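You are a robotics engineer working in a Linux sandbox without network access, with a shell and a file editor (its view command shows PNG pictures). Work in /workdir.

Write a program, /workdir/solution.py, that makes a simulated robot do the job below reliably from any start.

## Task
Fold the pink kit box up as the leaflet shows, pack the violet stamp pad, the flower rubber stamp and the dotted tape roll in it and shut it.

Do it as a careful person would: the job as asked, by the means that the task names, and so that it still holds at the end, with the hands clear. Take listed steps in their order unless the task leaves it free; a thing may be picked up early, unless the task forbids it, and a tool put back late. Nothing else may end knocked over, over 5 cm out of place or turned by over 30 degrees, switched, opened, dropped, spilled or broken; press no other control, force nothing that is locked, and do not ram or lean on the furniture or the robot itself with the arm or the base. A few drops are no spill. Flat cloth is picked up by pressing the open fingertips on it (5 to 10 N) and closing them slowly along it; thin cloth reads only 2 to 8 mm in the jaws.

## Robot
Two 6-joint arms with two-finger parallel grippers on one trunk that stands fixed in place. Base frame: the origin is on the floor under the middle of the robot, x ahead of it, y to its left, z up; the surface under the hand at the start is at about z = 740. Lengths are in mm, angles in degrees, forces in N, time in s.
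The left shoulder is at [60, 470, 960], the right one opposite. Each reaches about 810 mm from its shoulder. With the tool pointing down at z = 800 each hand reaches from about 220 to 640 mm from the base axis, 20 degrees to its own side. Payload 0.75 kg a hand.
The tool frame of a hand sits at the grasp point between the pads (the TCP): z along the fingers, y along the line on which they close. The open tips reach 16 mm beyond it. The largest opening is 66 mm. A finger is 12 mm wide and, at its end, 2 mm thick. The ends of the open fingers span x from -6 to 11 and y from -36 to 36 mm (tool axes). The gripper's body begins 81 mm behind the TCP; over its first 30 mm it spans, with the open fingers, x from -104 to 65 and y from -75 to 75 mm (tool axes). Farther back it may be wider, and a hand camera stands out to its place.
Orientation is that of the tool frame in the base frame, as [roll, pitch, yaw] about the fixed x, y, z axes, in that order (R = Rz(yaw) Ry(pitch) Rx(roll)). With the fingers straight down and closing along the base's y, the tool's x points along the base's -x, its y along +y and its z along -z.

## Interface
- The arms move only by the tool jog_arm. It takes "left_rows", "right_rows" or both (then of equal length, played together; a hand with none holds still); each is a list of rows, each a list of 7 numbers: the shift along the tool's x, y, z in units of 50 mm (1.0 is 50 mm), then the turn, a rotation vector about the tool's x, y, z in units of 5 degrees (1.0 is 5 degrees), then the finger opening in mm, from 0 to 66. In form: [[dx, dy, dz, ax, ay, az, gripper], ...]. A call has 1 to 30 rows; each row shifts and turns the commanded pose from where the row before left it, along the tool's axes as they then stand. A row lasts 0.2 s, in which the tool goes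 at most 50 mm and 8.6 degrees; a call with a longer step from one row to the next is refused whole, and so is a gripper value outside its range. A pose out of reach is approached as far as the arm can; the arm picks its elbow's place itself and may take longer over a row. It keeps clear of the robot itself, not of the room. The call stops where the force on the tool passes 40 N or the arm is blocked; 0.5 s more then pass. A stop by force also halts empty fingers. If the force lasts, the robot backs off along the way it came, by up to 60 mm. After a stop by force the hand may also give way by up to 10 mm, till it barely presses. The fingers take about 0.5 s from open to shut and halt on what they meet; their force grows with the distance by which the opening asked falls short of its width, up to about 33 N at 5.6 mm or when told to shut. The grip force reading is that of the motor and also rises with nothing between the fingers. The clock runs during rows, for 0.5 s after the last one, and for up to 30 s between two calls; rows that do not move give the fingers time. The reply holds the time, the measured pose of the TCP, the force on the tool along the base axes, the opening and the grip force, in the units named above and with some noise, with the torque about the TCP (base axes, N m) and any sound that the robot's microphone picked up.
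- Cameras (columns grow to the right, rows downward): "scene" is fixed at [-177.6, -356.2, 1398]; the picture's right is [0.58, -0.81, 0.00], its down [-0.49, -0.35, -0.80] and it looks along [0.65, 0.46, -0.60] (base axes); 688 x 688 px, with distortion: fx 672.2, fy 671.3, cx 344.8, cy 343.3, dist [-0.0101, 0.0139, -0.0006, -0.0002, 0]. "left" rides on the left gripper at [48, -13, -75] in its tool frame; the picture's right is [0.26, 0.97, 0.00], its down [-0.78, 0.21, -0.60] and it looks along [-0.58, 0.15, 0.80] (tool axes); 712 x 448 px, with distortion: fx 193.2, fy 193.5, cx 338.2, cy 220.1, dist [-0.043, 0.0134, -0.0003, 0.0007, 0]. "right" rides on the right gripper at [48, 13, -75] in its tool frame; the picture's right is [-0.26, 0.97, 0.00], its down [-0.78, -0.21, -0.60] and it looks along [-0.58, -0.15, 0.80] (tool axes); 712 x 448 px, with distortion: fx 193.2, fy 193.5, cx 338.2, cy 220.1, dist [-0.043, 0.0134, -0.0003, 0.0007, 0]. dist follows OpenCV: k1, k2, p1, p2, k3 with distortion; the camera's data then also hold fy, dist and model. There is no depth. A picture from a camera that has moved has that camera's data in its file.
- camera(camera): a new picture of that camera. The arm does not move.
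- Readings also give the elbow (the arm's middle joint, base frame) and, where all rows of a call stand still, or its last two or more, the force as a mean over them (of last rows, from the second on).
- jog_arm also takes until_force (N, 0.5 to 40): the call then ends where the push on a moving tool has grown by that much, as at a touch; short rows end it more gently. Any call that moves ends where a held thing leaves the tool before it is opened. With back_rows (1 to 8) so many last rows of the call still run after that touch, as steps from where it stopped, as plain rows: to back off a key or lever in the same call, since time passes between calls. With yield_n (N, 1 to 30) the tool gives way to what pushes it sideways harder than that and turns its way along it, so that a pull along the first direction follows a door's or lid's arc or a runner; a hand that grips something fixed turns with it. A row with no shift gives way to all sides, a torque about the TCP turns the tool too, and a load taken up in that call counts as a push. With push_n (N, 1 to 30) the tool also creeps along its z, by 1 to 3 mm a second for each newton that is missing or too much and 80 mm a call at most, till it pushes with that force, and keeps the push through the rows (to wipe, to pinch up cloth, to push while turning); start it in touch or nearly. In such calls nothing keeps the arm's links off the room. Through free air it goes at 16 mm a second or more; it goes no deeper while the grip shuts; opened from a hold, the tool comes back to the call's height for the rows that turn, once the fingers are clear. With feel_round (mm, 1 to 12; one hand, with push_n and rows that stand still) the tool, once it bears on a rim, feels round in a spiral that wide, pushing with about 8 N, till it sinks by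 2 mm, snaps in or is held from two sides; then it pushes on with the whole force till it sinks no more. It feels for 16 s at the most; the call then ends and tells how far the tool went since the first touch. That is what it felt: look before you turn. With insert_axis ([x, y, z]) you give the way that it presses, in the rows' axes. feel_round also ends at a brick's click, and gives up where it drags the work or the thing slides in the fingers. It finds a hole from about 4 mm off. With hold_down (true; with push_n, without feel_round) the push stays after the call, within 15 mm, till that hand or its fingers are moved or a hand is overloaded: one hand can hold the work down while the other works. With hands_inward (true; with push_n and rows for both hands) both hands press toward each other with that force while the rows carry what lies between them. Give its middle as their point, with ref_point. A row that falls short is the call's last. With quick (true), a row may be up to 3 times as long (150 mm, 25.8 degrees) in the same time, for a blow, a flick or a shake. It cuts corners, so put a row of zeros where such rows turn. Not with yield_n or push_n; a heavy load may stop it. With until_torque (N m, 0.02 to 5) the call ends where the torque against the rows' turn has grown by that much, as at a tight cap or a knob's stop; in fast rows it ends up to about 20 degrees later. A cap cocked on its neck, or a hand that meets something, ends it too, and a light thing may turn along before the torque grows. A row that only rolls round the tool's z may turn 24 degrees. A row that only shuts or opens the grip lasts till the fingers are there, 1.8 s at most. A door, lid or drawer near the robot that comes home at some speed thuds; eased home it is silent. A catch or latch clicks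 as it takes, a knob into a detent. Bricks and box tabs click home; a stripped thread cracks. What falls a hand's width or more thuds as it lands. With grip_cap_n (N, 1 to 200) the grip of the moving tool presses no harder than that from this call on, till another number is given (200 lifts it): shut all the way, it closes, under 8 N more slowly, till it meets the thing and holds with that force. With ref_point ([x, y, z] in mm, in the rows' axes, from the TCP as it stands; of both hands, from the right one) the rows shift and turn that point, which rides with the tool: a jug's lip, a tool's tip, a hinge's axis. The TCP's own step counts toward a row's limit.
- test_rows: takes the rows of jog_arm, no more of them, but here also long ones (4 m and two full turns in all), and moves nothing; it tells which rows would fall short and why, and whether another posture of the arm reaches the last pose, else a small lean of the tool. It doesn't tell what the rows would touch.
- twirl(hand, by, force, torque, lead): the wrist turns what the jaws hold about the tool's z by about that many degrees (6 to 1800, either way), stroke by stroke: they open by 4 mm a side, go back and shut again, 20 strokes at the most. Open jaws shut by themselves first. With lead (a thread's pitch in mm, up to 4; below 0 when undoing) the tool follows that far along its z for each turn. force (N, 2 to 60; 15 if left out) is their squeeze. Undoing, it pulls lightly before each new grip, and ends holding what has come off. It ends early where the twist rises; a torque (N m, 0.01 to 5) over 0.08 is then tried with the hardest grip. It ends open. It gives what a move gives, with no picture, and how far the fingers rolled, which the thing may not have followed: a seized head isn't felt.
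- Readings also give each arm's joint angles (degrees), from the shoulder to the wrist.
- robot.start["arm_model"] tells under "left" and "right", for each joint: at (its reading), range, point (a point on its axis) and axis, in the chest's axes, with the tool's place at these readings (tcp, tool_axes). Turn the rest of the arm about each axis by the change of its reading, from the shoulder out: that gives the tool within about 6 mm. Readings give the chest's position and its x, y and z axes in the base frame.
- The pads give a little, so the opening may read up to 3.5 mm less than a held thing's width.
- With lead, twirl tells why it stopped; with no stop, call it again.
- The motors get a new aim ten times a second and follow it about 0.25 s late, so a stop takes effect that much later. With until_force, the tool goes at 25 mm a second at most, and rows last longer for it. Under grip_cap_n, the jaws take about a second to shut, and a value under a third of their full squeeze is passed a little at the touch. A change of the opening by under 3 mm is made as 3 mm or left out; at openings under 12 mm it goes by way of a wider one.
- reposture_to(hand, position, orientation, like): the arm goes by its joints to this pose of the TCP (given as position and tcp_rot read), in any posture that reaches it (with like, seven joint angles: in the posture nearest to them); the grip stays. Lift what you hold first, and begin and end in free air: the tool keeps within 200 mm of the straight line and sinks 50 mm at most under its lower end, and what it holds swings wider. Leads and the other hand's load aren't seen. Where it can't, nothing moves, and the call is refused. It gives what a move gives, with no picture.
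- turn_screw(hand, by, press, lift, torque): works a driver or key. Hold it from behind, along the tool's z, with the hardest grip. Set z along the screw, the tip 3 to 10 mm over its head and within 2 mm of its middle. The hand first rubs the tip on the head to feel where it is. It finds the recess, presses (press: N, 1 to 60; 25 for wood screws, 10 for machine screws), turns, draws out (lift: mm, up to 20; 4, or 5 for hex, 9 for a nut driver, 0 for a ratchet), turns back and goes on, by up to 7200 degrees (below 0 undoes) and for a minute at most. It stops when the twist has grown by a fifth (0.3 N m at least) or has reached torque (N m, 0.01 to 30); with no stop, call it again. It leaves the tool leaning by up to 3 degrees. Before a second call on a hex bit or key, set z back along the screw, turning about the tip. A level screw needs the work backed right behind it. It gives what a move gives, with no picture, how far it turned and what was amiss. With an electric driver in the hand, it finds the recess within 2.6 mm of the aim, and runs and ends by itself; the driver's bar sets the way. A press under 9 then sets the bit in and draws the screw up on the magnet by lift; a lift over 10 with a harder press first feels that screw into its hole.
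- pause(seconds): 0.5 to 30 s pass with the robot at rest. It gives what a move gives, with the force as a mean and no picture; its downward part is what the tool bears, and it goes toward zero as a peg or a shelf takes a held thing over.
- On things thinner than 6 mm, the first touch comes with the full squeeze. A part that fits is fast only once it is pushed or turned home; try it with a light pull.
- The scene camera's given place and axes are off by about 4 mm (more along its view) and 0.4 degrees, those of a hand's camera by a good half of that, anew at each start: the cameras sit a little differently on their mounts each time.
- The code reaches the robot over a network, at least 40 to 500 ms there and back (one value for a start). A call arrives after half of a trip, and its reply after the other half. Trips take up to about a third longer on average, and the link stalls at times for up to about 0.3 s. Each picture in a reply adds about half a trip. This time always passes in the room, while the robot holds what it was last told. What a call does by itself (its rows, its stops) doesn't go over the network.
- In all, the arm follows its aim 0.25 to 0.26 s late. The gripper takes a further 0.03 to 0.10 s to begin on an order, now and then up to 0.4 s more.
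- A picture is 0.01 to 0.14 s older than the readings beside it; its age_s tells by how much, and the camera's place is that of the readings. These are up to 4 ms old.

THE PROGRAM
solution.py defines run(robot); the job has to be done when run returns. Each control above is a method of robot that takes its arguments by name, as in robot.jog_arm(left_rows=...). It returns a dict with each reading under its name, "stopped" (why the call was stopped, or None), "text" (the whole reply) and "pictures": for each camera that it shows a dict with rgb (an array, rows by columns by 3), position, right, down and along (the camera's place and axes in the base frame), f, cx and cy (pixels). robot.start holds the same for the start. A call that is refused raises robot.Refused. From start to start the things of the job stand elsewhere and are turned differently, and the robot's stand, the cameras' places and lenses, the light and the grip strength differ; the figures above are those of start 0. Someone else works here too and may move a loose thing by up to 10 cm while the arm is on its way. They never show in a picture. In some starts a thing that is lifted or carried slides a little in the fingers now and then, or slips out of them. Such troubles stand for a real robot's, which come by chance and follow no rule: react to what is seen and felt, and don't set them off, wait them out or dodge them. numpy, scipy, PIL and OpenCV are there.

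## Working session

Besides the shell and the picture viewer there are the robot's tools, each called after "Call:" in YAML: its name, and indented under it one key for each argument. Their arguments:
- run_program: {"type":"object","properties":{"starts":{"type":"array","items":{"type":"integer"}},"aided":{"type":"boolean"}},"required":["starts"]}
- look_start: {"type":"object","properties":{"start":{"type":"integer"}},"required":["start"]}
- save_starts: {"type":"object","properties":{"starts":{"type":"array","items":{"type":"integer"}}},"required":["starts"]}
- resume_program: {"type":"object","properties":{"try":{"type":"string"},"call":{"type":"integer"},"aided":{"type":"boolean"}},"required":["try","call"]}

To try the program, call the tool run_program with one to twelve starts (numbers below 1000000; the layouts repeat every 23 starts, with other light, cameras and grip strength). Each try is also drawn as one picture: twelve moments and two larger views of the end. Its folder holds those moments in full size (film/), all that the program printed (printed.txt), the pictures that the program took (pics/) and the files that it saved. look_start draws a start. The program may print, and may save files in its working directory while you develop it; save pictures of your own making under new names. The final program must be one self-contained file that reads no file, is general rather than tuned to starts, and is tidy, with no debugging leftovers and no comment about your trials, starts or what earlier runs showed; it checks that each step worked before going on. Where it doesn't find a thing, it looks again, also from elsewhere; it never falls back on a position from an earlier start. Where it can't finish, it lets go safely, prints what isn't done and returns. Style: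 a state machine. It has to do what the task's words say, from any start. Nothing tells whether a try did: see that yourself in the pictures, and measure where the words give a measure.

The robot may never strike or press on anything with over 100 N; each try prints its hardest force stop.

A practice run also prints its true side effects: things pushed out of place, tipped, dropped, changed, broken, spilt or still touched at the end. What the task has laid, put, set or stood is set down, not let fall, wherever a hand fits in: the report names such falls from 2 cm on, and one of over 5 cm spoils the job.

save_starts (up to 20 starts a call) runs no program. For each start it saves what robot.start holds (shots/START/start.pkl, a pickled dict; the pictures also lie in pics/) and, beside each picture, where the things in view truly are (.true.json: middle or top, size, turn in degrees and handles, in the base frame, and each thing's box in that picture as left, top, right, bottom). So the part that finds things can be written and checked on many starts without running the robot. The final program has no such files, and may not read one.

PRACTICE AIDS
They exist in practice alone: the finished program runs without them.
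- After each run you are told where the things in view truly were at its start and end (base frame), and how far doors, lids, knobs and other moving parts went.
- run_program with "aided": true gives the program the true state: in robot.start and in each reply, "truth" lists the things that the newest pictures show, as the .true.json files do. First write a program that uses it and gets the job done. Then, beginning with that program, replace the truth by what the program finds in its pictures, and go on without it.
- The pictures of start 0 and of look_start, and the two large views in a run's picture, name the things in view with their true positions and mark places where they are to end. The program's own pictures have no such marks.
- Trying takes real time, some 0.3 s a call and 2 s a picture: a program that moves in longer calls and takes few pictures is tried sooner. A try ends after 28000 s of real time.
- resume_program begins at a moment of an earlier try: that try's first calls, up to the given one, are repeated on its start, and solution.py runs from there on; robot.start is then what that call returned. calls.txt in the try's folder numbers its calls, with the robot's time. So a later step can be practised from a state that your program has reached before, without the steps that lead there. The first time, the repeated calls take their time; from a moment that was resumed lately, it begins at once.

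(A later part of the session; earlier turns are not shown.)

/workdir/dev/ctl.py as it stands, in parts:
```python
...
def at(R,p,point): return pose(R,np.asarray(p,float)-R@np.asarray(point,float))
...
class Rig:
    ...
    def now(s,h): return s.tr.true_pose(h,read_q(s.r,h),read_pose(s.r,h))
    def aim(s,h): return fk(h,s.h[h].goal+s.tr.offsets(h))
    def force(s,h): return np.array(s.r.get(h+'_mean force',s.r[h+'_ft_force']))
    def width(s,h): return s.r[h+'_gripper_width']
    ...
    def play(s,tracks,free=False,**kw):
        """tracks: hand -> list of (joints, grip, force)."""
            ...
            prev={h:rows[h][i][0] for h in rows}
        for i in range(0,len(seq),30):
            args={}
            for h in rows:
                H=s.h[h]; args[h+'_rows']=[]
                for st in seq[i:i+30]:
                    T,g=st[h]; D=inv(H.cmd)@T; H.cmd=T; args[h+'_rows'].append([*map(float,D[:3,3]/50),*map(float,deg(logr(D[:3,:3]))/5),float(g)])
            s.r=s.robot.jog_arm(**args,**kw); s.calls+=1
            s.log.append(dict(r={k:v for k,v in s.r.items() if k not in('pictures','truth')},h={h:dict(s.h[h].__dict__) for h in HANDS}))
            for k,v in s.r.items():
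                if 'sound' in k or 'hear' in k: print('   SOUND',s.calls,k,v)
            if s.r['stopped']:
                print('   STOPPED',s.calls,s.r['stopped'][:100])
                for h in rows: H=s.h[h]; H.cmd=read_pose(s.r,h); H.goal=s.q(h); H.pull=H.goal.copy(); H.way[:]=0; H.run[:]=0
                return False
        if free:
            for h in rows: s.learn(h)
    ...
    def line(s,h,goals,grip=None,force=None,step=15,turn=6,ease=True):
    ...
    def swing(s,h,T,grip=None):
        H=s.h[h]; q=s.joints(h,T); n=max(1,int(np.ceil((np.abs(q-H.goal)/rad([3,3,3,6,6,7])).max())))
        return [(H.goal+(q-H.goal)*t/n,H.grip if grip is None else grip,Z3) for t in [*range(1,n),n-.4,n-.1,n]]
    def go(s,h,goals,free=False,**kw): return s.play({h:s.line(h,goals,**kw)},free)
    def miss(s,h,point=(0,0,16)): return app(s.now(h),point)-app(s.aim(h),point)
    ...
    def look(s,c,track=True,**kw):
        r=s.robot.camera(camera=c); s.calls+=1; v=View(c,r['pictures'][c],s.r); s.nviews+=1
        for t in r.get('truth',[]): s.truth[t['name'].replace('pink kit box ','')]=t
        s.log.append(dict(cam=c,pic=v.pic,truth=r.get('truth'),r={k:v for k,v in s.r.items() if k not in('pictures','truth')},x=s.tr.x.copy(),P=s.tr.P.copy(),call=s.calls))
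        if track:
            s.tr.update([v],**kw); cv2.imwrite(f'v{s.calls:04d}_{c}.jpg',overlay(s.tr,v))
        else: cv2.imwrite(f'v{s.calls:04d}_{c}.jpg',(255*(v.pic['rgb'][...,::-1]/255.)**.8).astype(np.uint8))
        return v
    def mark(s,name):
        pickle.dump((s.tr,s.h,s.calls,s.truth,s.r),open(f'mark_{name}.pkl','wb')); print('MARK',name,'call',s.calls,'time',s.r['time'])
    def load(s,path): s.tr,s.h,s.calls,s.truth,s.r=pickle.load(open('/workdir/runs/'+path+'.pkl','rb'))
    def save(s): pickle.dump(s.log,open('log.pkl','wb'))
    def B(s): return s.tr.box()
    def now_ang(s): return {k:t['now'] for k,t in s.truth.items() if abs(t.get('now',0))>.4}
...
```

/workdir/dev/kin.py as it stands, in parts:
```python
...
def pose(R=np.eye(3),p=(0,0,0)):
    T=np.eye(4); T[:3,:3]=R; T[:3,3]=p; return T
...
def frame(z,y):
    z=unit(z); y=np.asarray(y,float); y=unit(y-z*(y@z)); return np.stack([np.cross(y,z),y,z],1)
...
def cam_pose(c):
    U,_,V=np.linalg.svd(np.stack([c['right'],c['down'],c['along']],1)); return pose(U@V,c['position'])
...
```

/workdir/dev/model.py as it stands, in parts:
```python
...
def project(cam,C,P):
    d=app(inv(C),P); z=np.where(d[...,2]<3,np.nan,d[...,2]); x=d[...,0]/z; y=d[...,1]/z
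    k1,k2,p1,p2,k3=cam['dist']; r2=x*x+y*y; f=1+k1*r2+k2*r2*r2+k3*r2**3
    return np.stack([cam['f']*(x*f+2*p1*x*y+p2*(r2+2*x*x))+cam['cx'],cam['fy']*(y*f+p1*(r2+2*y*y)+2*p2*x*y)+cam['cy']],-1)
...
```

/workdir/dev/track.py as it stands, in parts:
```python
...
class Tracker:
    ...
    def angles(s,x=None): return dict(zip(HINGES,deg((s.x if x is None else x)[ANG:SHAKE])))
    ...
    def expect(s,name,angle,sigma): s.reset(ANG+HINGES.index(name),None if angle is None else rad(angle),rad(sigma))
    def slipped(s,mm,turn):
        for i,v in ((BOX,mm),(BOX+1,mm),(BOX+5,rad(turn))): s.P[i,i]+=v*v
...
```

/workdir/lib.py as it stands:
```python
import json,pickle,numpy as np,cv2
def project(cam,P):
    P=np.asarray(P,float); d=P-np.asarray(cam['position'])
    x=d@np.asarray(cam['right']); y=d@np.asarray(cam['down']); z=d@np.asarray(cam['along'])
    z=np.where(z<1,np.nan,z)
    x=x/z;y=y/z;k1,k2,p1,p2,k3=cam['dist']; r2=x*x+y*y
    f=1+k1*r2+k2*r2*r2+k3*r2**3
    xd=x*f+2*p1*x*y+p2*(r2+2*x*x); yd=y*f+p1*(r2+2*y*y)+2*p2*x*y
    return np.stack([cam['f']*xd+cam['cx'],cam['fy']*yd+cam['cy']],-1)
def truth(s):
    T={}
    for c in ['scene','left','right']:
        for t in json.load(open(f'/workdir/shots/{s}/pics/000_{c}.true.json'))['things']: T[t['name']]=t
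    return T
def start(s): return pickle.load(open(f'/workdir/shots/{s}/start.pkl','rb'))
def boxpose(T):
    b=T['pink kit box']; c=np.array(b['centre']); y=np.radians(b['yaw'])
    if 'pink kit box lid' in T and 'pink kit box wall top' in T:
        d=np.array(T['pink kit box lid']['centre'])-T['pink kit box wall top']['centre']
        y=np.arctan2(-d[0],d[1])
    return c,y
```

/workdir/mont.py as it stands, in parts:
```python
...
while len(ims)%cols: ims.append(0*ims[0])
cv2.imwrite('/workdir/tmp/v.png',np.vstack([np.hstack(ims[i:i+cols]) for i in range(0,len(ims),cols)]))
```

Call:
resume_program:
  try: "012_start14"
  call: 42
  aided: true

```text
start 14: the program ran to its end; ended at 92 s after 27 calls; force stops 0; side effects: none; picture: runs/014_start14/film.png
truly, at the start (base frame, mm): pink kit box middle [384.0, 52.0, 741.0], turned 2.0 degrees; violet stamp pad middle [471.0, -300.0, 748.0], turned -111.0 degrees; pink kit box inside top [384.0, 54.0, 743.0], turned 2.0 degrees; flower rubber stamp middle [364.0, -185.0, 749.0], turned 26.0 degrees; dotted tape roll middle [495.0, -175.0, 749.0], turned -4.0 degrees; pink kit box left side middle [268.0, 48.0, 741.0], turned to 0.0 degrees (shut 90.0, open 0.0); pink kit box left back ear middle [265.0, 144.0, 741.0], turned to 0.0 degrees (shut 90.0, open 0.0); pink kit box back wall middle [381.0, 148.0, 741.0], turned to -0.0 degrees (shut 90.0, open 0.0); pink kit box inner wall middle [390.0, -99.0, 741.0], turned to -0.0 degrees (shut 90.0, open 0.0); pink kit box left front ear middle [272.0, -49.0, 741.0], turned to -0.0 degrees (shut 90.0, open 0.0); pink kit box wall top middle [389.0, -72.0, 741.0], turned to -0.0 degrees (shut 90.0, open 0.0); pink kit box left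 lid wing middle [272.0, 239.0, 741.0], turned to 0.0 degrees (shut 90.0, open 0.0); pink kit box front wall middle [388.0, -44.0, 741.0], turned to -0.0 degrees (shut 90.0, open 0.0); pink kit box lid middle [378.0, 239.0, 741.0], turned to -0.0 degrees (shut 90.0, open 0.0); pink kit box right side middle [500.0, 56.0, 741.0], turned to 0.0 degrees (shut 90.0, open 0.0); pink kit box right back ear middle [497.0, 152.0, 741.0], turned to 0.0 degrees (shut 90.0, open 0.0)
truly, at the end (base frame, mm): pink kit box middle [387.0, 53.0, 742.0], turned 2.0 degrees; violet stamp pad middle [471.0, -300.0, 748.0], turned -111.0 degrees; pink kit box inside top [387.0, 55.0, 743.0], turned 2.0 degrees; flower rubber stamp middle [364.0, -185.0, 749.0], turned 26.0 degrees; dotted tape roll middle [495.0, -175.0, 749.0], turned -4.0 degrees; pink kit box left side middle [271.0, 49.0, 742.0], turned to 1.2 degrees (shut 90.0, open 0.0); pink kit box left front ear middle [274.0, -49.0, 742.0], turned to 0.0 degrees (shut 90.0, open 0.0); pink kit box left back ear middle [267.0, 144.0, 742.0], turned to 0.0 degrees (shut 90.0, open 0.0); pink kit box front wall middle [390.0, -43.0, 742.0], turned to 0.0 degrees (shut 90.0, open 0.0); pink kit box wall top middle [391.0, -71.0, 742.0], turned to -0.0 degrees (shut 90.0, open 0.0); pink kit box back wall middle [383.0, 149.0, 741.0], turned to -0.0 degrees (shut 90.0, open 0.0); pink kit box inner wall middle [392.0, -99.0, 742.0], turned to -0.0 degrees (shut 90.0, open 0.0); pink kit box left lid wing middle [274.0, 239.0, 742.0], turned to 0.0 degrees (shut 90.0, open 0.0); pink kit box right side middle [503.0, 57.0, 742.0], turned to 0.0 degrees (shut 90.0, open 0.0); pink kit box lid middle [380.0, 240.0, 741.0], turned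 to -0.0 degrees (shut 90.0, open 0.0); pink kit box right front ear middle [506.0, -40.0, 742.0], turned to 0.1 degrees (shut 90.0, open 0.0)
truly, parts that move: pink kit box left side turns from 90 (shut) to 0 (open) degrees: 0 at the start, 0 to 15.2 on the way, 1.2 at the end; pink kit box left back ear turns from 90 (shut) to 0 (open) degrees: 0 at the start, 0 to 0 on the way, 0 at the end; pink kit box back wall turns from 90 (shut) to 0 (open) degrees: -0 at the start, -0 to -0 on the way, -0 at the end; pink kit box inner wall turns from 90 (shut) to 0 (open) degrees: -0 at the start, -0 to -0 on the way, -0 at the end; pink kit box left front ear turns from 90 (shut) to 0 (open) degrees: -0 at the start, -0 to -0 on the way, 0 at the end; pink kit box wall top turns from 90 (shut) to 0 (open) degrees: -0 at the start, -0 to -0 on the way, -0 at the end; pink kit box left lid wing turns from 90 (shut) to 0 (open) degrees: 0 at the start, 0 to 0 on the way, 0 at the end; pink kit box front wall turns from 90 (shut) to 0 (open) degrees: -0 at the start, -0 to 0.1 on the way, 0 at the end
land [-78.1 -21.8   3.4] [-144.7  -22.4    1. ] 65.6 0.1 [-6.2 -8.8 18.4] {} [384.0, 52.0, 741.0]
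pinch [-80.  -20.9   3.6] [-138.9  -21.3    1.5] 57.9 8.0 [-4.8 -9.5 16.6] {} [385.0, 53.0, 741.0]
(56, -1) [-80.  -20.9   3.6] [-138.9  -21.3    2.5] 57.9 7.9 [-4.3 -7.2 16.1] {'left side': 1.2} [385.0, 53.0, 741.0]
(53, 0) [-81.7 -20.3   3.6] [-139.   -21.     3.4] 56.3 9.8 [-3.5 -6.  14.8] {'left side': 2.2} [385.0, 53.0, 741.0]
(53, 1) [-81.7 -20.3   3.5] [-139.   -20.9    4. ] 56.3 9.8 [-3.2 -6.2 13.9] {'left side': 3.0} [386.0, 53.0, 741.0]
(53, 2) [-81.5 -20.4   3.7] [-138.8  -21.     5.1] 56.3 9.5 [-2.9 -5.6 14.3] {'left side': 4.2} [386.0, 53.0, 741.0]
(53, 3) [-81.7 -20.4   3.7] [-138.6  -20.9    6. ] 56.0 9.8 [-3.8 -4.9 14.5] {'left side': 5.3} [386.0, 53.0, 741.0]
(53, 5) [-81.8 -20.3   3.6] [-138.6  -20.8    7.9] 56.0 9.0 [-3.1 -5.5 13.4] {'left side': 7.7} [386.0, 53.0, 741.0]
(50, 8) [-84.6 -20.4   3.5] [-137.6  -20.9   10.7] 52.5 8.4 [-4.3 -6.6 14.8] {'left side': 10.8} [386.0, 53.0, 741.0]
(50, 12) [-84.3 -20.2   3.4] [-136.7  -20.7   14.2] 52.5 8.0 [-3.5 -7.3 14.8] {'left side': 15.2} [386.0, 53.0, 741.0]
(50, 20) [-84.9 -20.    3.6] [-132.6  -20.1   20.5] 49.6 0.0 [-3.5 -4.2 13.7] {'left side': 1.2} [386.0, 53.0, 741.0]
(50, 30) [-84.7 -19.4   4. ] [-128.5  -19.6   28.8] 49.3 0.1 [-4.6 -5.1 14.2] {'left side': 1.2} [386.0, 53.0, 741.0]
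MARK up call 67 time 89.9
open [-84.2 -20.5   4.9] [-142.2  -20.3   38.2] 65.9 0.0 [ 9.2 10.5 -5.3] {'left side': 1.2} [387.0, 53.0, 742.0]
```

```bash
cd /workdir; cat > solution.py <<'E'
import sys; sys.path.insert(0,'/workdir/dev')
from ctl import *
def run(robot):
    g=Rig(robot)
    try: work(g)
    finally: g.save()
def work(g):
    g.load('012_start14/mark_down')
    h='right'; B=g.B(); W=lambda *p: app(B,p); Rb=B[:3,:3]; y=-20
    RR=lambda lean: Rb@Ry(rad(lean))@Rx(rad(20))@frame([0,0,-1],[-1,0,0])
    tin=lambda w:[9,-w/2-1,16]; tout=lambda w:[9,w/2,16]
    def show(tag):
        g.look(h,track=False); T=inv(B)@g.now(h); w=g.width(h); print(tag,app(T,tin(w)),app(T,tout(w)),w,g.r[h+'_gripper_force'],g.force(h),g.r[h+'_wrist_torque'],g.now_ang(),g.truth['pink kit box']['centre'])
    x=-75; F=[0,0,-15]
    g.go(h,at(RR(-4),W(-142,y,3),tout(66)))
    g.go(h,at(RR(-2.2),W(x,y,3.8),tin(66)),force=F); show('land')
    g.play({h:g.line(h,at(RR(-2.2),W(x-2,y,3.8),tin(60)),grip=56,force=F)*3}); show('pinch')
    for lean in (2,8,12,16,20,25,30,35,40,45):
        x=app(inv(B)@g.now(h),tin(g.width(h)))[0]; w=g.width(h)-4
        if g.r[h+'_gripper_force']<2: break
        g.go(h,at(RR(lean),W(x,y,3.8),tin(g.width(h))),turn=2.5,grip=w,force=F); show((w,lean))
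    g.mark('up')
    g.go(h,at(RR(lean),W(x,y,3.8),tin(66)),grip=66); show('open')
E
```

```text
(no output)
```

Call:
resume_program:
  try: "012_start14"
  call: 42
  aided: true

```text
start 14: the program ran to its end; ended at 92 s after 25 calls; force stops 0; side effects: kit box left side is still touched; picture: runs/015_start14/film.png
truly, at the start (base frame, mm): pink kit box middle [384.0, 52.0, 741.0], turned 2.0 degrees; violet stamp pad middle [471.0, -300.0, 748.0], turned -111.0 degrees; pink kit box inside top [384.0, 54.0, 743.0], turned 2.0 degrees; flower rubber stamp middle [364.0, -185.0, 749.0], turned 26.0 degrees; dotted tape roll middle [495.0, -175.0, 749.0], turned -4.0 degrees; pink kit box left side middle [268.0, 48.0, 741.0], turned to 0.0 degrees (shut 90.0, open 0.0); pink kit box left back ear middle [265.0, 144.0, 741.0], turned to 0.0 degrees (shut 90.0, open 0.0); pink kit box back wall middle [381.0, 148.0, 741.0], turned to -0.0 degrees (shut 90.0, open 0.0); pink kit box inner wall middle [390.0, -99.0, 741.0], turned to -0.0 degrees (shut 90.0, open 0.0); pink kit box left front ear middle [272.0, -49.0, 741.0], turned to -0.0 degrees (shut 90.0, open 0.0); pink kit box wall top middle [389.0, -72.0, 741.0], turned to -0.0 degrees (shut 90.0, open 0.0); pink kit box left lid wing middle [272.0, 239.0, 741.0], turned to 0.0 degrees (shut 90.0, open 0.0); pink kit box front wall middle [388.0, -44.0, 741.0], turned to -0.0 degrees (shut 90.0, open 0.0); pink kit box lid middle [378.0, 239.0, 741.0], turned to -0.0 degrees (shut 90.0, open 0.0); pink kit box right side middle [500.0, 56.0, 741.0], turned to 0.0 degrees (shut 90.0, open 0.0); pink kit box right back ear middle [497.0, 152.0, 741.0], turned to 0.0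 degrees (shut 90.0, open 0.0)
truly, at the end (base frame, mm): pink kit box middle [392.0, 55.0, 742.0], turned 2.0 degrees; violet stamp pad middle [471.0, -300.0, 748.0], turned -111.0 degrees; pink kit box inside top [392.0, 57.0, 743.0], turned 2.0 degrees; flower rubber stamp middle [364.0, -185.0, 749.0], turned 26.0 degrees; dotted tape roll middle [495.0, -175.0, 749.0], turned -4.0 degrees; pink kit box left side middle [277.0, 51.0, 747.0], turned to 13.0 degrees (shut 90.0, open 0.0); pink kit box left front ear middle [281.0, -47.0, 747.0], turned to 0.0 degrees (shut 90.0, open 0.0); pink kit box left back ear middle [273.0, 146.0, 747.0], turned to 0.0 degrees (shut 90.0, open 0.0); pink kit box front wall middle [396.0, -41.0, 742.0], turned to 0.1 degrees (shut 90.0, open 0.0); pink kit box wall top middle [397.0, -69.0, 742.0], turned to -0.0 degrees (shut 90.0, open 0.0); pink kit box back wall middle [388.0, 151.0, 742.0], turned to -0.0 degrees (shut 90.0, open 0.0); pink kit box inner wall middle [398.0, -96.0, 742.0], turned to -0.0 degrees (shut 90.0, open 0.0); pink kit box left lid wing middle [279.0, 241.0, 742.0], turned to 0.1 degrees (shut 90.0, open 0.0); pink kit box right side middle [508.0, 60.0, 742.0], turned to -0.0 degrees (shut 90.0, open 0.0); pink kit box lid middle [385.0, 242.0, 742.0], turned to 0.0 degrees (shut 90.0, open 0.0); pink kit box right front ear middle [512.0, -38.0, 742.0], turned to 0.0 degrees (shut 90.0, open 0.0)
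truly, parts that move: pink kit box left side turns from 90 (shut) to 0 (open) degrees: 0 at the start, 0 to 42.6 on the way, 13 at the end; pink kit box left back ear turns from 90 (shut) to 0 (open) degrees: 0 at the start, 0 to 0 on the way, 0 at the end; pink kit box back wall turns from 90 (shut) to 0 (open) degrees: -0 at the start, -0 to -0 on the way, -0 at the end; pink kit box inner wall turns from 90 (shut) to 0 (open) degrees: -0 at the start, -0 to -0 on the way, -0 at the end; pink kit box left front ear turns from 90 (shut) to 0 (open) degrees: -0 at the start, -0 to -0 on the way, 0 at the end; pink kit box wall top turns from 90 (shut) to 0 (open) degrees: -0 at the start, -0 to -0 on the way, -0 at the end; pink kit box left lid wing turns from 90 (shut) to 0 (open) degrees: 0 at the start, 0 to 0.1 on the way, 0.1 at the end; pink kit box front wall turns from 90 (shut) to 0 (open) degrees: -0 at the start, -0 to 0.1 on the way, 0.1 at the end
land [-77.8 -23.2   3.5] [-144.7  -23.4    0.9] 65.9 0.1 [-5.3 -6.3 20.9] [-0.07, -0.7, -0.25] {} [384.0, 52.0, 741.0]
pinch [-79.  -23.    3.6] [-140.5  -23.5    1.6] 60.5 13.2 [ -6.8 -13.   22. ] [-0.13, -0.53, -0.31] {'left side': 0.6} [384.0, 52.0, 741.0]
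(56.5, 2) [-79.  -22.6   3.4] [-140.2  -23.1    5.4] 60.2 12.8 [-4.8 -9.2 18.7] [-0.1, -0.6, -0.25] {'left side': 5.4} [384.0, 52.0, 741.0]
(56.2, 8) [-79.2 -22.6   3.4] [-139.5  -23.    11.9] 59.8 11.5 [ -5.7 -10.1  20.1] [-0.18, -0.64, -0.29] {'left side': 13.0} [384.0, 52.0, 741.0]
(55.8, 12) [-79.  -22.2   3.5] [-138.2  -22.6   15.9] 59.5 10.6 [-5.2 -9.7 19.6] [-0.18, -0.62, -0.25] {'left side': 17.8} [384.0, 52.0, 741.0]
(55.5, 16) [-79.1 -22.    3.4] [-137.   -22.4   19.6] 59.2 9.2 [ -5.8 -10.4  18.4] [-0.21, -0.59, -0.22] {'left side': 22.7} [384.0, 53.0, 741.0]
(55.2, 20) [-79.1 -21.7   3.3] [-135.2  -22.    23.3] 58.6 7.3 [-6.3 -9.1 20.6] [-0.2, -0.57, -0.22] {'left side': 27.7} [384.0, 53.0, 741.0]
(54.6, 25) [-80.3 -21.1   3.6] [-133.   -21.6   27.8] 57.0 7.7 [-5.3 -6.8 18.5] [-0.02, -0.5, 0.09] {'left side': 33.1} [384.0, 53.0, 741.0]
(53.0, 30) [-82.1 -20.5   3.9] [-130.2  -21.2   31.4] 54.4 6.0 [-5.1 -8.4 18.2] [-0.02, -0.52, 0.12] {'left side': 38.2} [384.0, 53.0, 741.0]
(50.4, 35) [-84.2 -20.4   4. ] [-128.   -21.1   34.2] 52.2 6.3 [-5.7 -7.3 18.7] [-0.08, -0.42, 0.06] {'left side': 42.6} [384.0, 53.0, 741.0]
   STOPPED 64 stopped in row 2 (right hand): the held thing left the tool; the commanded pose is now the measured 
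(48.2, 40) [-90.1 -19.5   5.1] [-127.1  -19.6   37.3] 48.0 0.1 [-5.  -6.3  2.6] [-0.03, -0.18, 0.01] {'left side': 12.2} [389.0, 54.0, 742.0]
MARK up call 65 time 90.2
open [-86.6 -18.5   5.6] [-134.5  -18.4   52.3] 65.9 0.0 [ -8.  -10.8   4.6] [0.01, -0.28, 0.04] {'left side': 13.0} [392.0, 55.0, 742.0]
```

```bash
cd /workdir; cat > solution.py <<'E'
import sys; sys.path.insert(0,'/workdir/dev')
from ctl import *
def run(robot):
    g=Rig(robot)
    try: work(g)
    finally: g.save()
def work(g):
    g.load('015_start14/mark_up')
    h='right'; B=g.B(); W=lambda *p: app(B,p); Rb=B[:3,:3]; y=-35
    RR=lambda lean: Rb@Ry(rad(lean))@Rx(rad(25))@frame([0,0,-1],[-1,0,0])
    tout=[9,33,16]
    def show(tag):
        g.look('scene',track=False); T=inv(B)@g.now(h); print(tag,app(T,tout),g.force(h),g.force('left'),g.now_ang(),g.truth['pink kit box']['centre'])
    g.go(h,pose(p=[0,0,25])@g.aim(h)); g.go(h,at(RR(-10),W(-146,y,60),tout),True,grip=66)
    g.tr.slipped(5,2); g.tr.expect('left side',12,5); g.look(h); B=g.B(); print(B[:3,3],g.tr.angles()['left side'])
    R=Rb@frame([0,-.6,-.8],[1,0,0]); tip=[8,0,16]
    g.play({'left':g.swing('left',at(R,W(10,30,60),tip),grip=30)},True)
    g.go('left',at(R,W(10,30,10),tip),True); g.look('left'); B=g.B()
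    for z in (7,5,3,1):
        g.go('left',at(R,W(10,30,z),tip)); print(z,app(inv(B)@g.now('left'),tip),g.force('left'))
    g.go('left',g.now('left'),force=[0,0,-15]); print(app(inv(B)@g.now('left'),tip),g.force('left'))
    g.go(h,at(RR(-10),W(-146,y,3),tout),True); g.mark('hold')
    def P(a,r=42,off=3): return np.array([-91.5-r*np.cos(rad(a))-off*np.sin(rad(a)),y,2.4+r*np.sin(rad(a))-off*np.cos(rad(a))])
    path=[(-139,3),(-136,10),(-132,17),(-127,23),(-120,29)]
    for x,z in path: g.go(h,at(RR(-10),W(x,y,z),tout),step=4); show((x,z))
    for a0,a in ((55,65),(65,90),(90,110),(110,125),(125,140)):
        g.go(h,[at(RR(-10),W(*P(t,off=1.4)),tout) for t in range(a0,a+1,5)]); show(a)
        for t in range(a-10,a-41,-10): g.go(h,at(RR(-10),W(*P(t,off=1.4)),tout)); 
        g.go(h,at(RR(-10),W(*P(a-50,off=6)),tout)); show('back')
E
```

```text
(no output)
```

Call:
resume_program:
  try: "015_start14"
  call: 65
  aided: true

```text
start 14: the program ran to its end; ended at 159 s after 62 calls; force stops 0; side effects: kit box is still touched; kit box left side is still touched; picture: runs/016_start14/film.png
truly, at the start (base frame, mm): pink kit box middle [384.0, 52.0, 741.0], turned 2.0 degrees; violet stamp pad middle [471.0, -300.0, 748.0], turned -111.0 degrees; pink kit box inside top [384.0, 54.0, 743.0], turned 2.0 degrees; flower rubber stamp middle [364.0, -185.0, 749.0], turned 26.0 degrees; dotted tape roll middle [495.0, -175.0, 749.0], turned -4.0 degrees; pink kit box left side middle [268.0, 48.0, 741.0], turned to 0.0 degrees (shut 90.0, open 0.0); pink kit box left back ear middle [265.0, 144.0, 741.0], turned to 0.0 degrees (shut 90.0, open 0.0); pink kit box back wall middle [381.0, 148.0, 741.0], turned to -0.0 degrees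 (shut 90.0, open 0.0); pink kit box inner wall middle [390.0, -99.0, 741.0], turned to -0.0 degrees (shut 90.0, open 0.0); pink kit box left front ear middle [272.0, -49.0, 741.0], turned to -0.0 degrees (shut 90.0, open 0.0); pink kit box wall top middle [389.0, -72.0, 741.0], turned to -0.0 degrees (shut 90.0, open 0.0); pink kit box left lid wing middle [272.0, 239.0, 741.0], turned to 0.0 degrees (shut 90.0, open 0.0); pink kit box front wall middle [388.0, -44.0, 741.0], turned to -0.0 degrees (shut 90.0, open 0.0); pink kit box lid middle [378.0, 239.0, 741.0], turned to -0.0 degrees (shut 90.0, open 0.0); pink kit box right side middle [500.0, 56.0, 741.0], turned to 0.0 degrees (shut 90.0, open 0.0); pink kit box right back ear middle [497.0, 152.0, 741.0], turned to 0.0 degrees (shut 90.0, open 0.0)
truly, at the end (base frame, mm): pink kit box middle [389.0, 53.0, 741.0], turned 2.0 degrees; violet stamp pad middle [471.0, -300.0, 748.0], turned -111.0 degrees; pink kit box inside top [389.0, 55.0, 743.0], turned 2.0 degrees; flower rubber stamp middle [364.0, -185.0, 749.0], turned 26.0 degrees; dotted tape roll middle [495.0, -175.0, 749.0], turned -4.0 degrees; pink kit box left side middle [294.0, 50.0, 766.0], turned to 81.5 degrees (shut 90.0, open 0.0); pink kit box back wall middle [386.0, 150.0, 741.0], turned to 0.0 degrees (shut 90.0, open 0.0); pink kit box left front ear middle [298.0, -48.0, 766.0], turned to -0.1 degrees (shut 90.0, open 0.0); pink kit box right side middle [505.0, 58.0, 741.0], turned to 0.0 degrees (shut 90.0, open 0.0); pink kit box front wall middle [393.0, -43.0, 742.0], turned to 0.1 degrees (shut 90.0, open 0.0); pink kit box left back ear middle [291.0, 145.0, 766.0], turned to 0.0 degrees (shut 90.0, open 0.0); pink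 kit box right back ear middle [502.0, 153.0, 742.0], turned to 0.0 degrees (shut 90.0, open 0.0); pink kit box wall top middle [394.0, -71.0, 742.0], turned to -0.0 degrees (shut 90.0, open 0.0); pink kit box inner wall middle [395.0, -98.0, 742.0], turned to -0.0 degrees (shut 90.0, open 0.0); pink kit box lid middle [382.0, 240.0, 741.0], turned to -0.0 degrees (shut 90.0, open 0.0); pink kit box right front ear middle [509.0, -40.0, 742.0], turned to 0.0 degrees (shut 90.0, open 0.0)
truly, parts that move: pink kit box left side turns from 90 (shut) to 0 (open) degrees: 0 at the start, 0 to 133.5 on the way, 81.5 at the end; pink kit box left back ear turns from 90 (shut) to 0 (open) degrees: 0 at the start, 0 to 0 on the way, 0 at the end; pink kit box back wall turns from 90 (shut) to 0 (open) degrees: -0 at the start, -0 to -0 on the way, 0 at the end; pink kit box inner wall turns from 90 (shut) to 0 (open) degrees: -0 at the start, -0 to -0 on the way, -0 at the end; pink kit box left front ear turns from 90 (shut) to 0 (open) degrees: -0 at the start, -0.1 to -0 on the way, -0.1 at the end; pink kit box wall top turns from 90 (shut) to 0 (open) degrees: -0 at the start, -0 to -0 on the way, -0 at the end; pink kit box left lid wing turns from 90 (shut) to 0 (open) degrees: 0 at the start, 0 to 0.1 on the way, 0.1 at the end; pink kit box front wall turns from 90 (shut) to 0 (open) degrees: -0 at the start, -0 to 0.1 on the way, 0.1 at the end
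[382.4  48.7 741.9] 13.089877823223272
7 [ 9.8 28.9  6.9] [ 1.2 -2.5  3. ]
5 [10.6 29.1  4.7] [-7.2  5.8  4.4]
3 [11.1 29.   3.4] [-7.   5.   5.6]
1 [11.7 28.5  3.2] [-6.9  5.8  7.8]
[11.9 28.5  3. ] [ 0.6 -4.5 14.4]
MARK hold call 77 time 108.6
(-139, 3) [-137.7  -35.3    2.7] [-4.8 -6.1  3.3] [ 0.3 -1.1 14.6] {'left side': 13.9} [389.0, 53.0, 741.0]
(-136, 10) [-136.7  -35.9    8. ] [ 0.   0.2 -7. ] [ 0.8 -1.  14.6] {'left side': 19.1} [389.0, 53.0, 741.0]
(-132, 17) [-135.1  -35.6   14.1] [-2.8 -0.5 -7.4] [ 0.  -0.9 15.2] {'left side': 25.2} [389.0, 53.0, 741.0]
(-127, 23) [-133.   -35.9   19. ] [-2.5  0.7 -7.4] [-0.4 -0.7 14.6] {'left side': 31.0} [389.0, 53.0, 741.0]
(-120, 29) [-129.7  -35.6   24.1] [-2.4  1.3 -7.2] [-0.3 -1.3 14.7] {'left side': 38.3} [389.0, 53.0, 741.0]
65 [-122.6  -36.    33.1] [-5.2 -0.9 -8.3] [ 0.6 -1.8 14.8] {'left side': 51.0} [389.0, 53.0, 741.0]
back [-135.6  -34.7    7.2] [0.5 1.7 3. ] [-0.1 -1.2 15.2] {'left side': 22.3} [389.0, 53.0, 741.0]
90 [-101.2  -36.6   40.2] [ -9.3 -11.    2.3] [ 1.  -0.9 15. ] {'left side': 78.7} [389.0, 53.0, 741.0]
back [-127.5  -35.5   23.7] [1.3 0.6 3. ] [ 0.6 -0.9 15.8] {'left side': 41.2} [389.0, 53.0, 741.0]
110 [-87.7 -33.7  39.4] [ -9.9 -10.3   3.7] [ 0.5 -1.9 14.6] {'left side': 98.3} [389.0, 53.0, 741.0]
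back [-117.4  -36.9   34.4] [ 4.9  9.9 -4.8] [-0.4 -1.5 15. ] {'left side': 57.9} [389.0, 53.0, 741.0]
125 [-75.7 -33.6  36.2] [ -9.6 -11.3   4.8] [-0.6 -0.4 16.2] {'left side': 116.7} [389.0, 53.0, 741.0]
back [-108.   -36.6   38.7] [ 5.9 10.2 -5.3] [ 0.4 -1.  15.2] {'left side': 70.3} [389.0, 53.0, 741.0]
140 [-67.3 -32.7  29.7] [-8.7 -9.5  4.4] [ 0.5 -1.5 15.9] {'left side': 133.5} [389.0, 53.0, 741.0]
back [-98.7 -36.3  42.1] [ 4.1 10.7 -4.5] [ 1.1 -0.6 15.7] {'left side': 81.6} [389.0, 53.0, 741.0]
```

```bash
cd /workdir; cat > solution.py <<'E'
import sys; sys.path.insert(0,'/workdir/dev')
from ctl import *
def run(robot):
    g=Rig(robot)
    try: work(g)
    finally: g.save()
def work(g):
    g.load('016_start14/mark_hold')
    h='right'; B=g.B(); W=lambda *p: app(B,p); Rb=B[:3,:3]; y=-35
    RR=lambda lean: Rb@Ry(rad(lean))@Rx(rad(25))@frame([0,0,-1],[-1,0,0])
    tout=[9,33,16]
    def show(tag):
        g.look('scene',track=False); T=inv(B)@g.now(h); print(tag,round(g.r['time']),app(T,tout),g.miss(h),g.now_ang(),g.truth['pink kit box']['centre'])
    def P(a,r=42,off=1.4): return np.array([-91.5-r*np.cos(rad(a))-off*np.sin(rad(a)),y,2.4+r*np.sin(rad(a))-off*np.cos(rad(a))])
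    def wait(t): g.r=g.robot.pause(seconds=t); g.calls+=1
    g.go(h,[at(RR(-10),W(x,y,z),tout) for x,z in [(-139,3),(-136,10),(-132,17),(-127,23),(-120,29)]],step=4)
    a0=55
    for a,hold in ((140,0),(140,30),(155,0),(170,0),(185,0)):
        g.go(h,[at(RR(-10),W(*P(t)),tout) for t in range(a0,a+1,5)]); show(a)
        if hold: wait(hold); show('held')
        g.go(h,[at(RR(-10),W(*P(t)),tout) for t in range(a-10,59,-10)]); show('back'); a0=60
        if a in (155,185): wait(30); show('later'); wait(30); show('later')
    g.mark('side')
E
```

```text
(no output)
```

Call:
resume_program:
  try: "016_start14"
  call: 77
  aided: true

```text
start 14: the program ran to its end; ended at 310 s after 31 calls; force stops 0; side effects: kit box is still touched; picture: runs/017_start14/film.png
truly, at the start (base frame, mm): pink kit box middle [384.0, 52.0, 741.0], turned 2.0 degrees; violet stamp pad middle [471.0, -300.0, 748.0], turned -111.0 degrees; pink kit box inside top [384.0, 54.0, 743.0], turned 2.0 degrees; flower rubber stamp middle [364.0, -185.0, 749.0], turned 26.0 degrees; dotted tape roll middle [495.0, -175.0, 749.0], turned -4.0 degrees; pink kit box left side middle [268.0, 48.0, 741.0], turned to 0.0 degrees (shut 90.0, open 0.0); pink kit box left back ear middle [265.0, 144.0, 741.0], turned to 0.0 degrees (shut 90.0, open 0.0); pink kit box back wall middle [381.0, 148.0, 741.0], turned to -0.0 degrees (shut 90.0, open 0.0); pink kit box inner wall middle [390.0, -99.0, 741.0], turned to -0.0 degrees (shut 90.0, open 0.0); pink kit box left front ear middle [272.0, -49.0, 741.0], turned to -0.0 degrees (shut 90.0, open 0.0); pink kit box wall top middle [389.0, -72.0, 741.0], turned to -0.0 degrees (shut 90.0, open 0.0); pink kit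 box left lid wing middle [272.0, 239.0, 741.0], turned to 0.0 degrees (shut 90.0, open 0.0); pink kit box front wall middle [388.0, -44.0, 741.0], turned to -0.0 degrees (shut 90.0, open 0.0); pink kit box lid middle [378.0, 239.0, 741.0], turned to -0.0 degrees (shut 90.0, open 0.0); pink kit box right side middle [500.0, 56.0, 741.0], turned to 0.0 degrees (shut 90.0, open 0.0); pink kit box right back ear middle [497.0, 152.0, 741.0], turned to 0.0 degrees (shut 90.0, open 0.0)
truly, at the end (base frame, mm): pink kit box middle [390.0, 55.0, 741.0], turned 2.0 degrees; violet stamp pad middle [471.0, -300.0, 748.0], turned -111.0 degrees; pink kit box inside top [390.0, 57.0, 743.0], turned 2.0 degrees; flower rubber stamp middle [364.0, -185.0, 749.0], turned 26.0 degrees; dotted tape roll middle [495.0, -175.0, 749.0], turned -4.0 degrees; pink kit box left side middle [300.0, 52.0, 766.0], turned to 91.8 degrees (shut 90.0, open 0.0); pink kit box back wall middle [387.0, 152.0, 741.0], turned to 0.0 degrees (shut 90.0, open 0.0); pink kit box left front ear middle [285.0, -40.0, 767.0], turned to -37.8 degrees (shut 90.0, open 0.0); pink kit box right side middle [506.0, 60.0, 741.0], turned to 0.0 degrees (shut 90.0, open 0.0); pink kit box front wall middle [394.0, -41.0, 742.0], turned to 0.0 degrees (shut 90.0, open 0.0); pink kit box right back ear middle [503.0, 155.0, 742.0], turned to 0.0 degrees (shut 90.0, open 0.0); pink kit box left back ear middle [279.0, 141.0, 767.0], turned to -39.1 degrees (shut 90.0, open 0.0); pink kit box wall top middle [395.0, -69.0, 742.0], turned to -0.0 degrees (shut 90.0, open 0.0); pink kit box lid middle [383.0, 243.0, 741.0], turned to -0.0 degrees (shut 90.0, open 0.0); pink kit box inner wall middle [396.0, -96.0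, 742.0], turned to -0.0 degrees (shut 90.0, open 0.0); pink kit box right front ear middle [510.0, -38.0, 742.0], turned to -0.0 degrees (shut 90.0, open 0.0)
truly, parts that move: pink kit box left side turns from 90 (shut) to 0 (open) degrees: 0 at the start, 0 to 161.2 on the way, 91.8 at the end; pink kit box left back ear turns from 90 (shut) to 0 (open) degrees: 0 at the start, -78.8 to 0 on the way, -39.1 at the end; pink kit box back wall turns from 90 (shut) to 0 (open) degrees: -0 at the start, -0 to -0 on the way, 0 at the end; pink kit box inner wall turns from 90 (shut) to 0 (open) degrees: -0 at the start, -0 to -0 on the way, -0 at the end; pink kit box left front ear turns from 90 (shut) to 0 (open) degrees: -0 at the start, -75.2 to -0 on the way, -37.8 at the end; pink kit box wall top turns from 90 (shut) to 0 (open) degrees: -0 at the start, -0 to -0 on the way, -0 at the end; pink kit box left lid wing turns from 90 (shut) to 0 (open) degrees: 0 at the start, 0 to 0.1 on the way, 0.1 at the end; pink kit box front wall turns from 90 (shut) to 0 (open) degrees: -0 at the start, -0 to 0.1 on the way, 0 at the end
140 116 [-65.2 -32.3  32.2] [-5.1  2.6  1.8] {'left side': 133.1} [389.0, 53.0, 741.0]
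back 119 [-112.7  -37.4   37. ] [ 1.1 -2.3 -0.9] {'left side': 68.8} [389.0, 53.0, 741.0]
140 124 [-63.7 -33.4  32. ] [-3.6  1.5  1.6] {'left back ear': -0.7, 'left side': 134.7, 'left front ear': -0.8} [389.0, 53.0, 741.0]
held 155 [-62.5 -32.6  31.1] [-2.4  2.5  0.7] {'left back ear': -3.7, 'left side': 136.3, 'left front ear': -3.7} [389.0, 54.0, 741.0]
back 158 [-112.8  -36.7   36.9] [ 0.9 -1.8 -0.8] {'left back ear': -1.1, 'left side': 81.1, 'left front ear': -1.0} [389.0, 54.0, 741.0]
155 163 [-59.3 -32.9  27.4] [-5.4  2.2  5.8] {'left back ear': -18.4, 'left side': 143.6, 'left front ear': -18.4} [389.0, 54.0, 741.0]
back 166 [-109.4  -37.6   38.8] [ 1.1 -2.6 -0.9] {'left back ear': -6.6, 'left side': 83.2, 'left front ear': -6.6} [390.0, 54.0, 741.0]
later 197 [-110.5  -36.9   42.3] [ 0.  -2.   2.8] {'left back ear': -6.6, 'left side': 83.2, 'left front ear': -6.6} [389.0, 54.0, 741.0]
later 228 [-110.9  -36.2   44.4] [-0.5 -1.3  5. ] {'left back ear': -6.6, 'left side': 83.2, 'left front ear': -6.6} [389.0, 54.0, 741.0]
170 234 [-55.9 -31.3  23.4] [-5.7  3.8 12.2] {'left back ear': -42.4, 'left side': 151.3, 'left front ear': -42.5} [390.0, 55.0, 741.0]
back 238 [-113.6  -37.    37.4] [ 0.1 -2.  -0.5] {'left back ear': -29.4, 'left side': 87.2, 'left front ear': -29.4} [390.0, 55.0, 741.0]
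185 244 [-51.8 -33.   15.9] [-2.4  1.9 15.9] {'left back ear': -78.8, 'left side': 161.2, 'left front ear': -75.2} [390.0, 55.0, 741.0]
back 248 [-109.5  -37.    39. ] [ 1.  -1.9 -0.7] {'left back ear': -39.1, 'left side': 91.8, 'left front ear': -37.9} [390.0, 55.0, 741.0]
later 279 [-111.1  -36.6   42.1] [-0.7 -1.6  2.6] {'left back ear': -39.1, 'left side': 91.8, 'left front ear': -37.8} [390.0, 55.0, 741.0]
later 310 [-111.2  -35.9   44.4] [-0.7 -0.9  5. ] {'left back ear': -39.1, 'left side': 91.8, 'left front ear': -37.8} [390.0, 55.0, 741.0]
MARK side call 108 time 310.0
```

```bash
cd /workdir; cat > tmp/o.py <<'E'
import sys; sys.path[:0]=['/workdir','/workdir/dev']
from model import *
import lib
ims=[]
for s in map(int,sys.argv[1:]):
    cam=lib.start(s)['pictures']['scene']; C=cam_pose(cam); k=2.6
    ys=np.arange(650,-480,-k); xs=np.arange(800,130,-k); Y,X=np.meshgrid(ys,xs)
    uv=project(cam,C,np.stack([X,Y,0*X+741],-1)).astype(np.float32); im=cv2.remap((255*(cam['rgb'][...,::-1]/255.)**.8).astype(np.uint8),uv[...,0],uv[...,1],cv2.INTER_LINEAR)
    for x in range(200,800,100): r=int((800-x)/k); cv2.line(im,(0,r),(im.shape[1],r),(255,255,0),1) if x in(300,600) else None
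    cv2.line(im,(int(650/k),0),(int(650/k),999),(255,255,0),1)
    c,y=lib.boxpose(lib.truth(s)); cv2.putText(im,f'{s}: {c[0]:.0f},{c[1]:.0f},{deg(y):.0f}',(3,14),0,.5,(0,255,255),2); ims.append(im)
while len(ims)%4: ims.append(0*ims[0])
cv2.imwrite('tmp/v.png',np.vstack([np.hstack(ims[i:i+4]) for i in range(0,len(ims),4)]))
E
python3 tmp/o.py $(seq 0 22)
```

```text
(no output)
```

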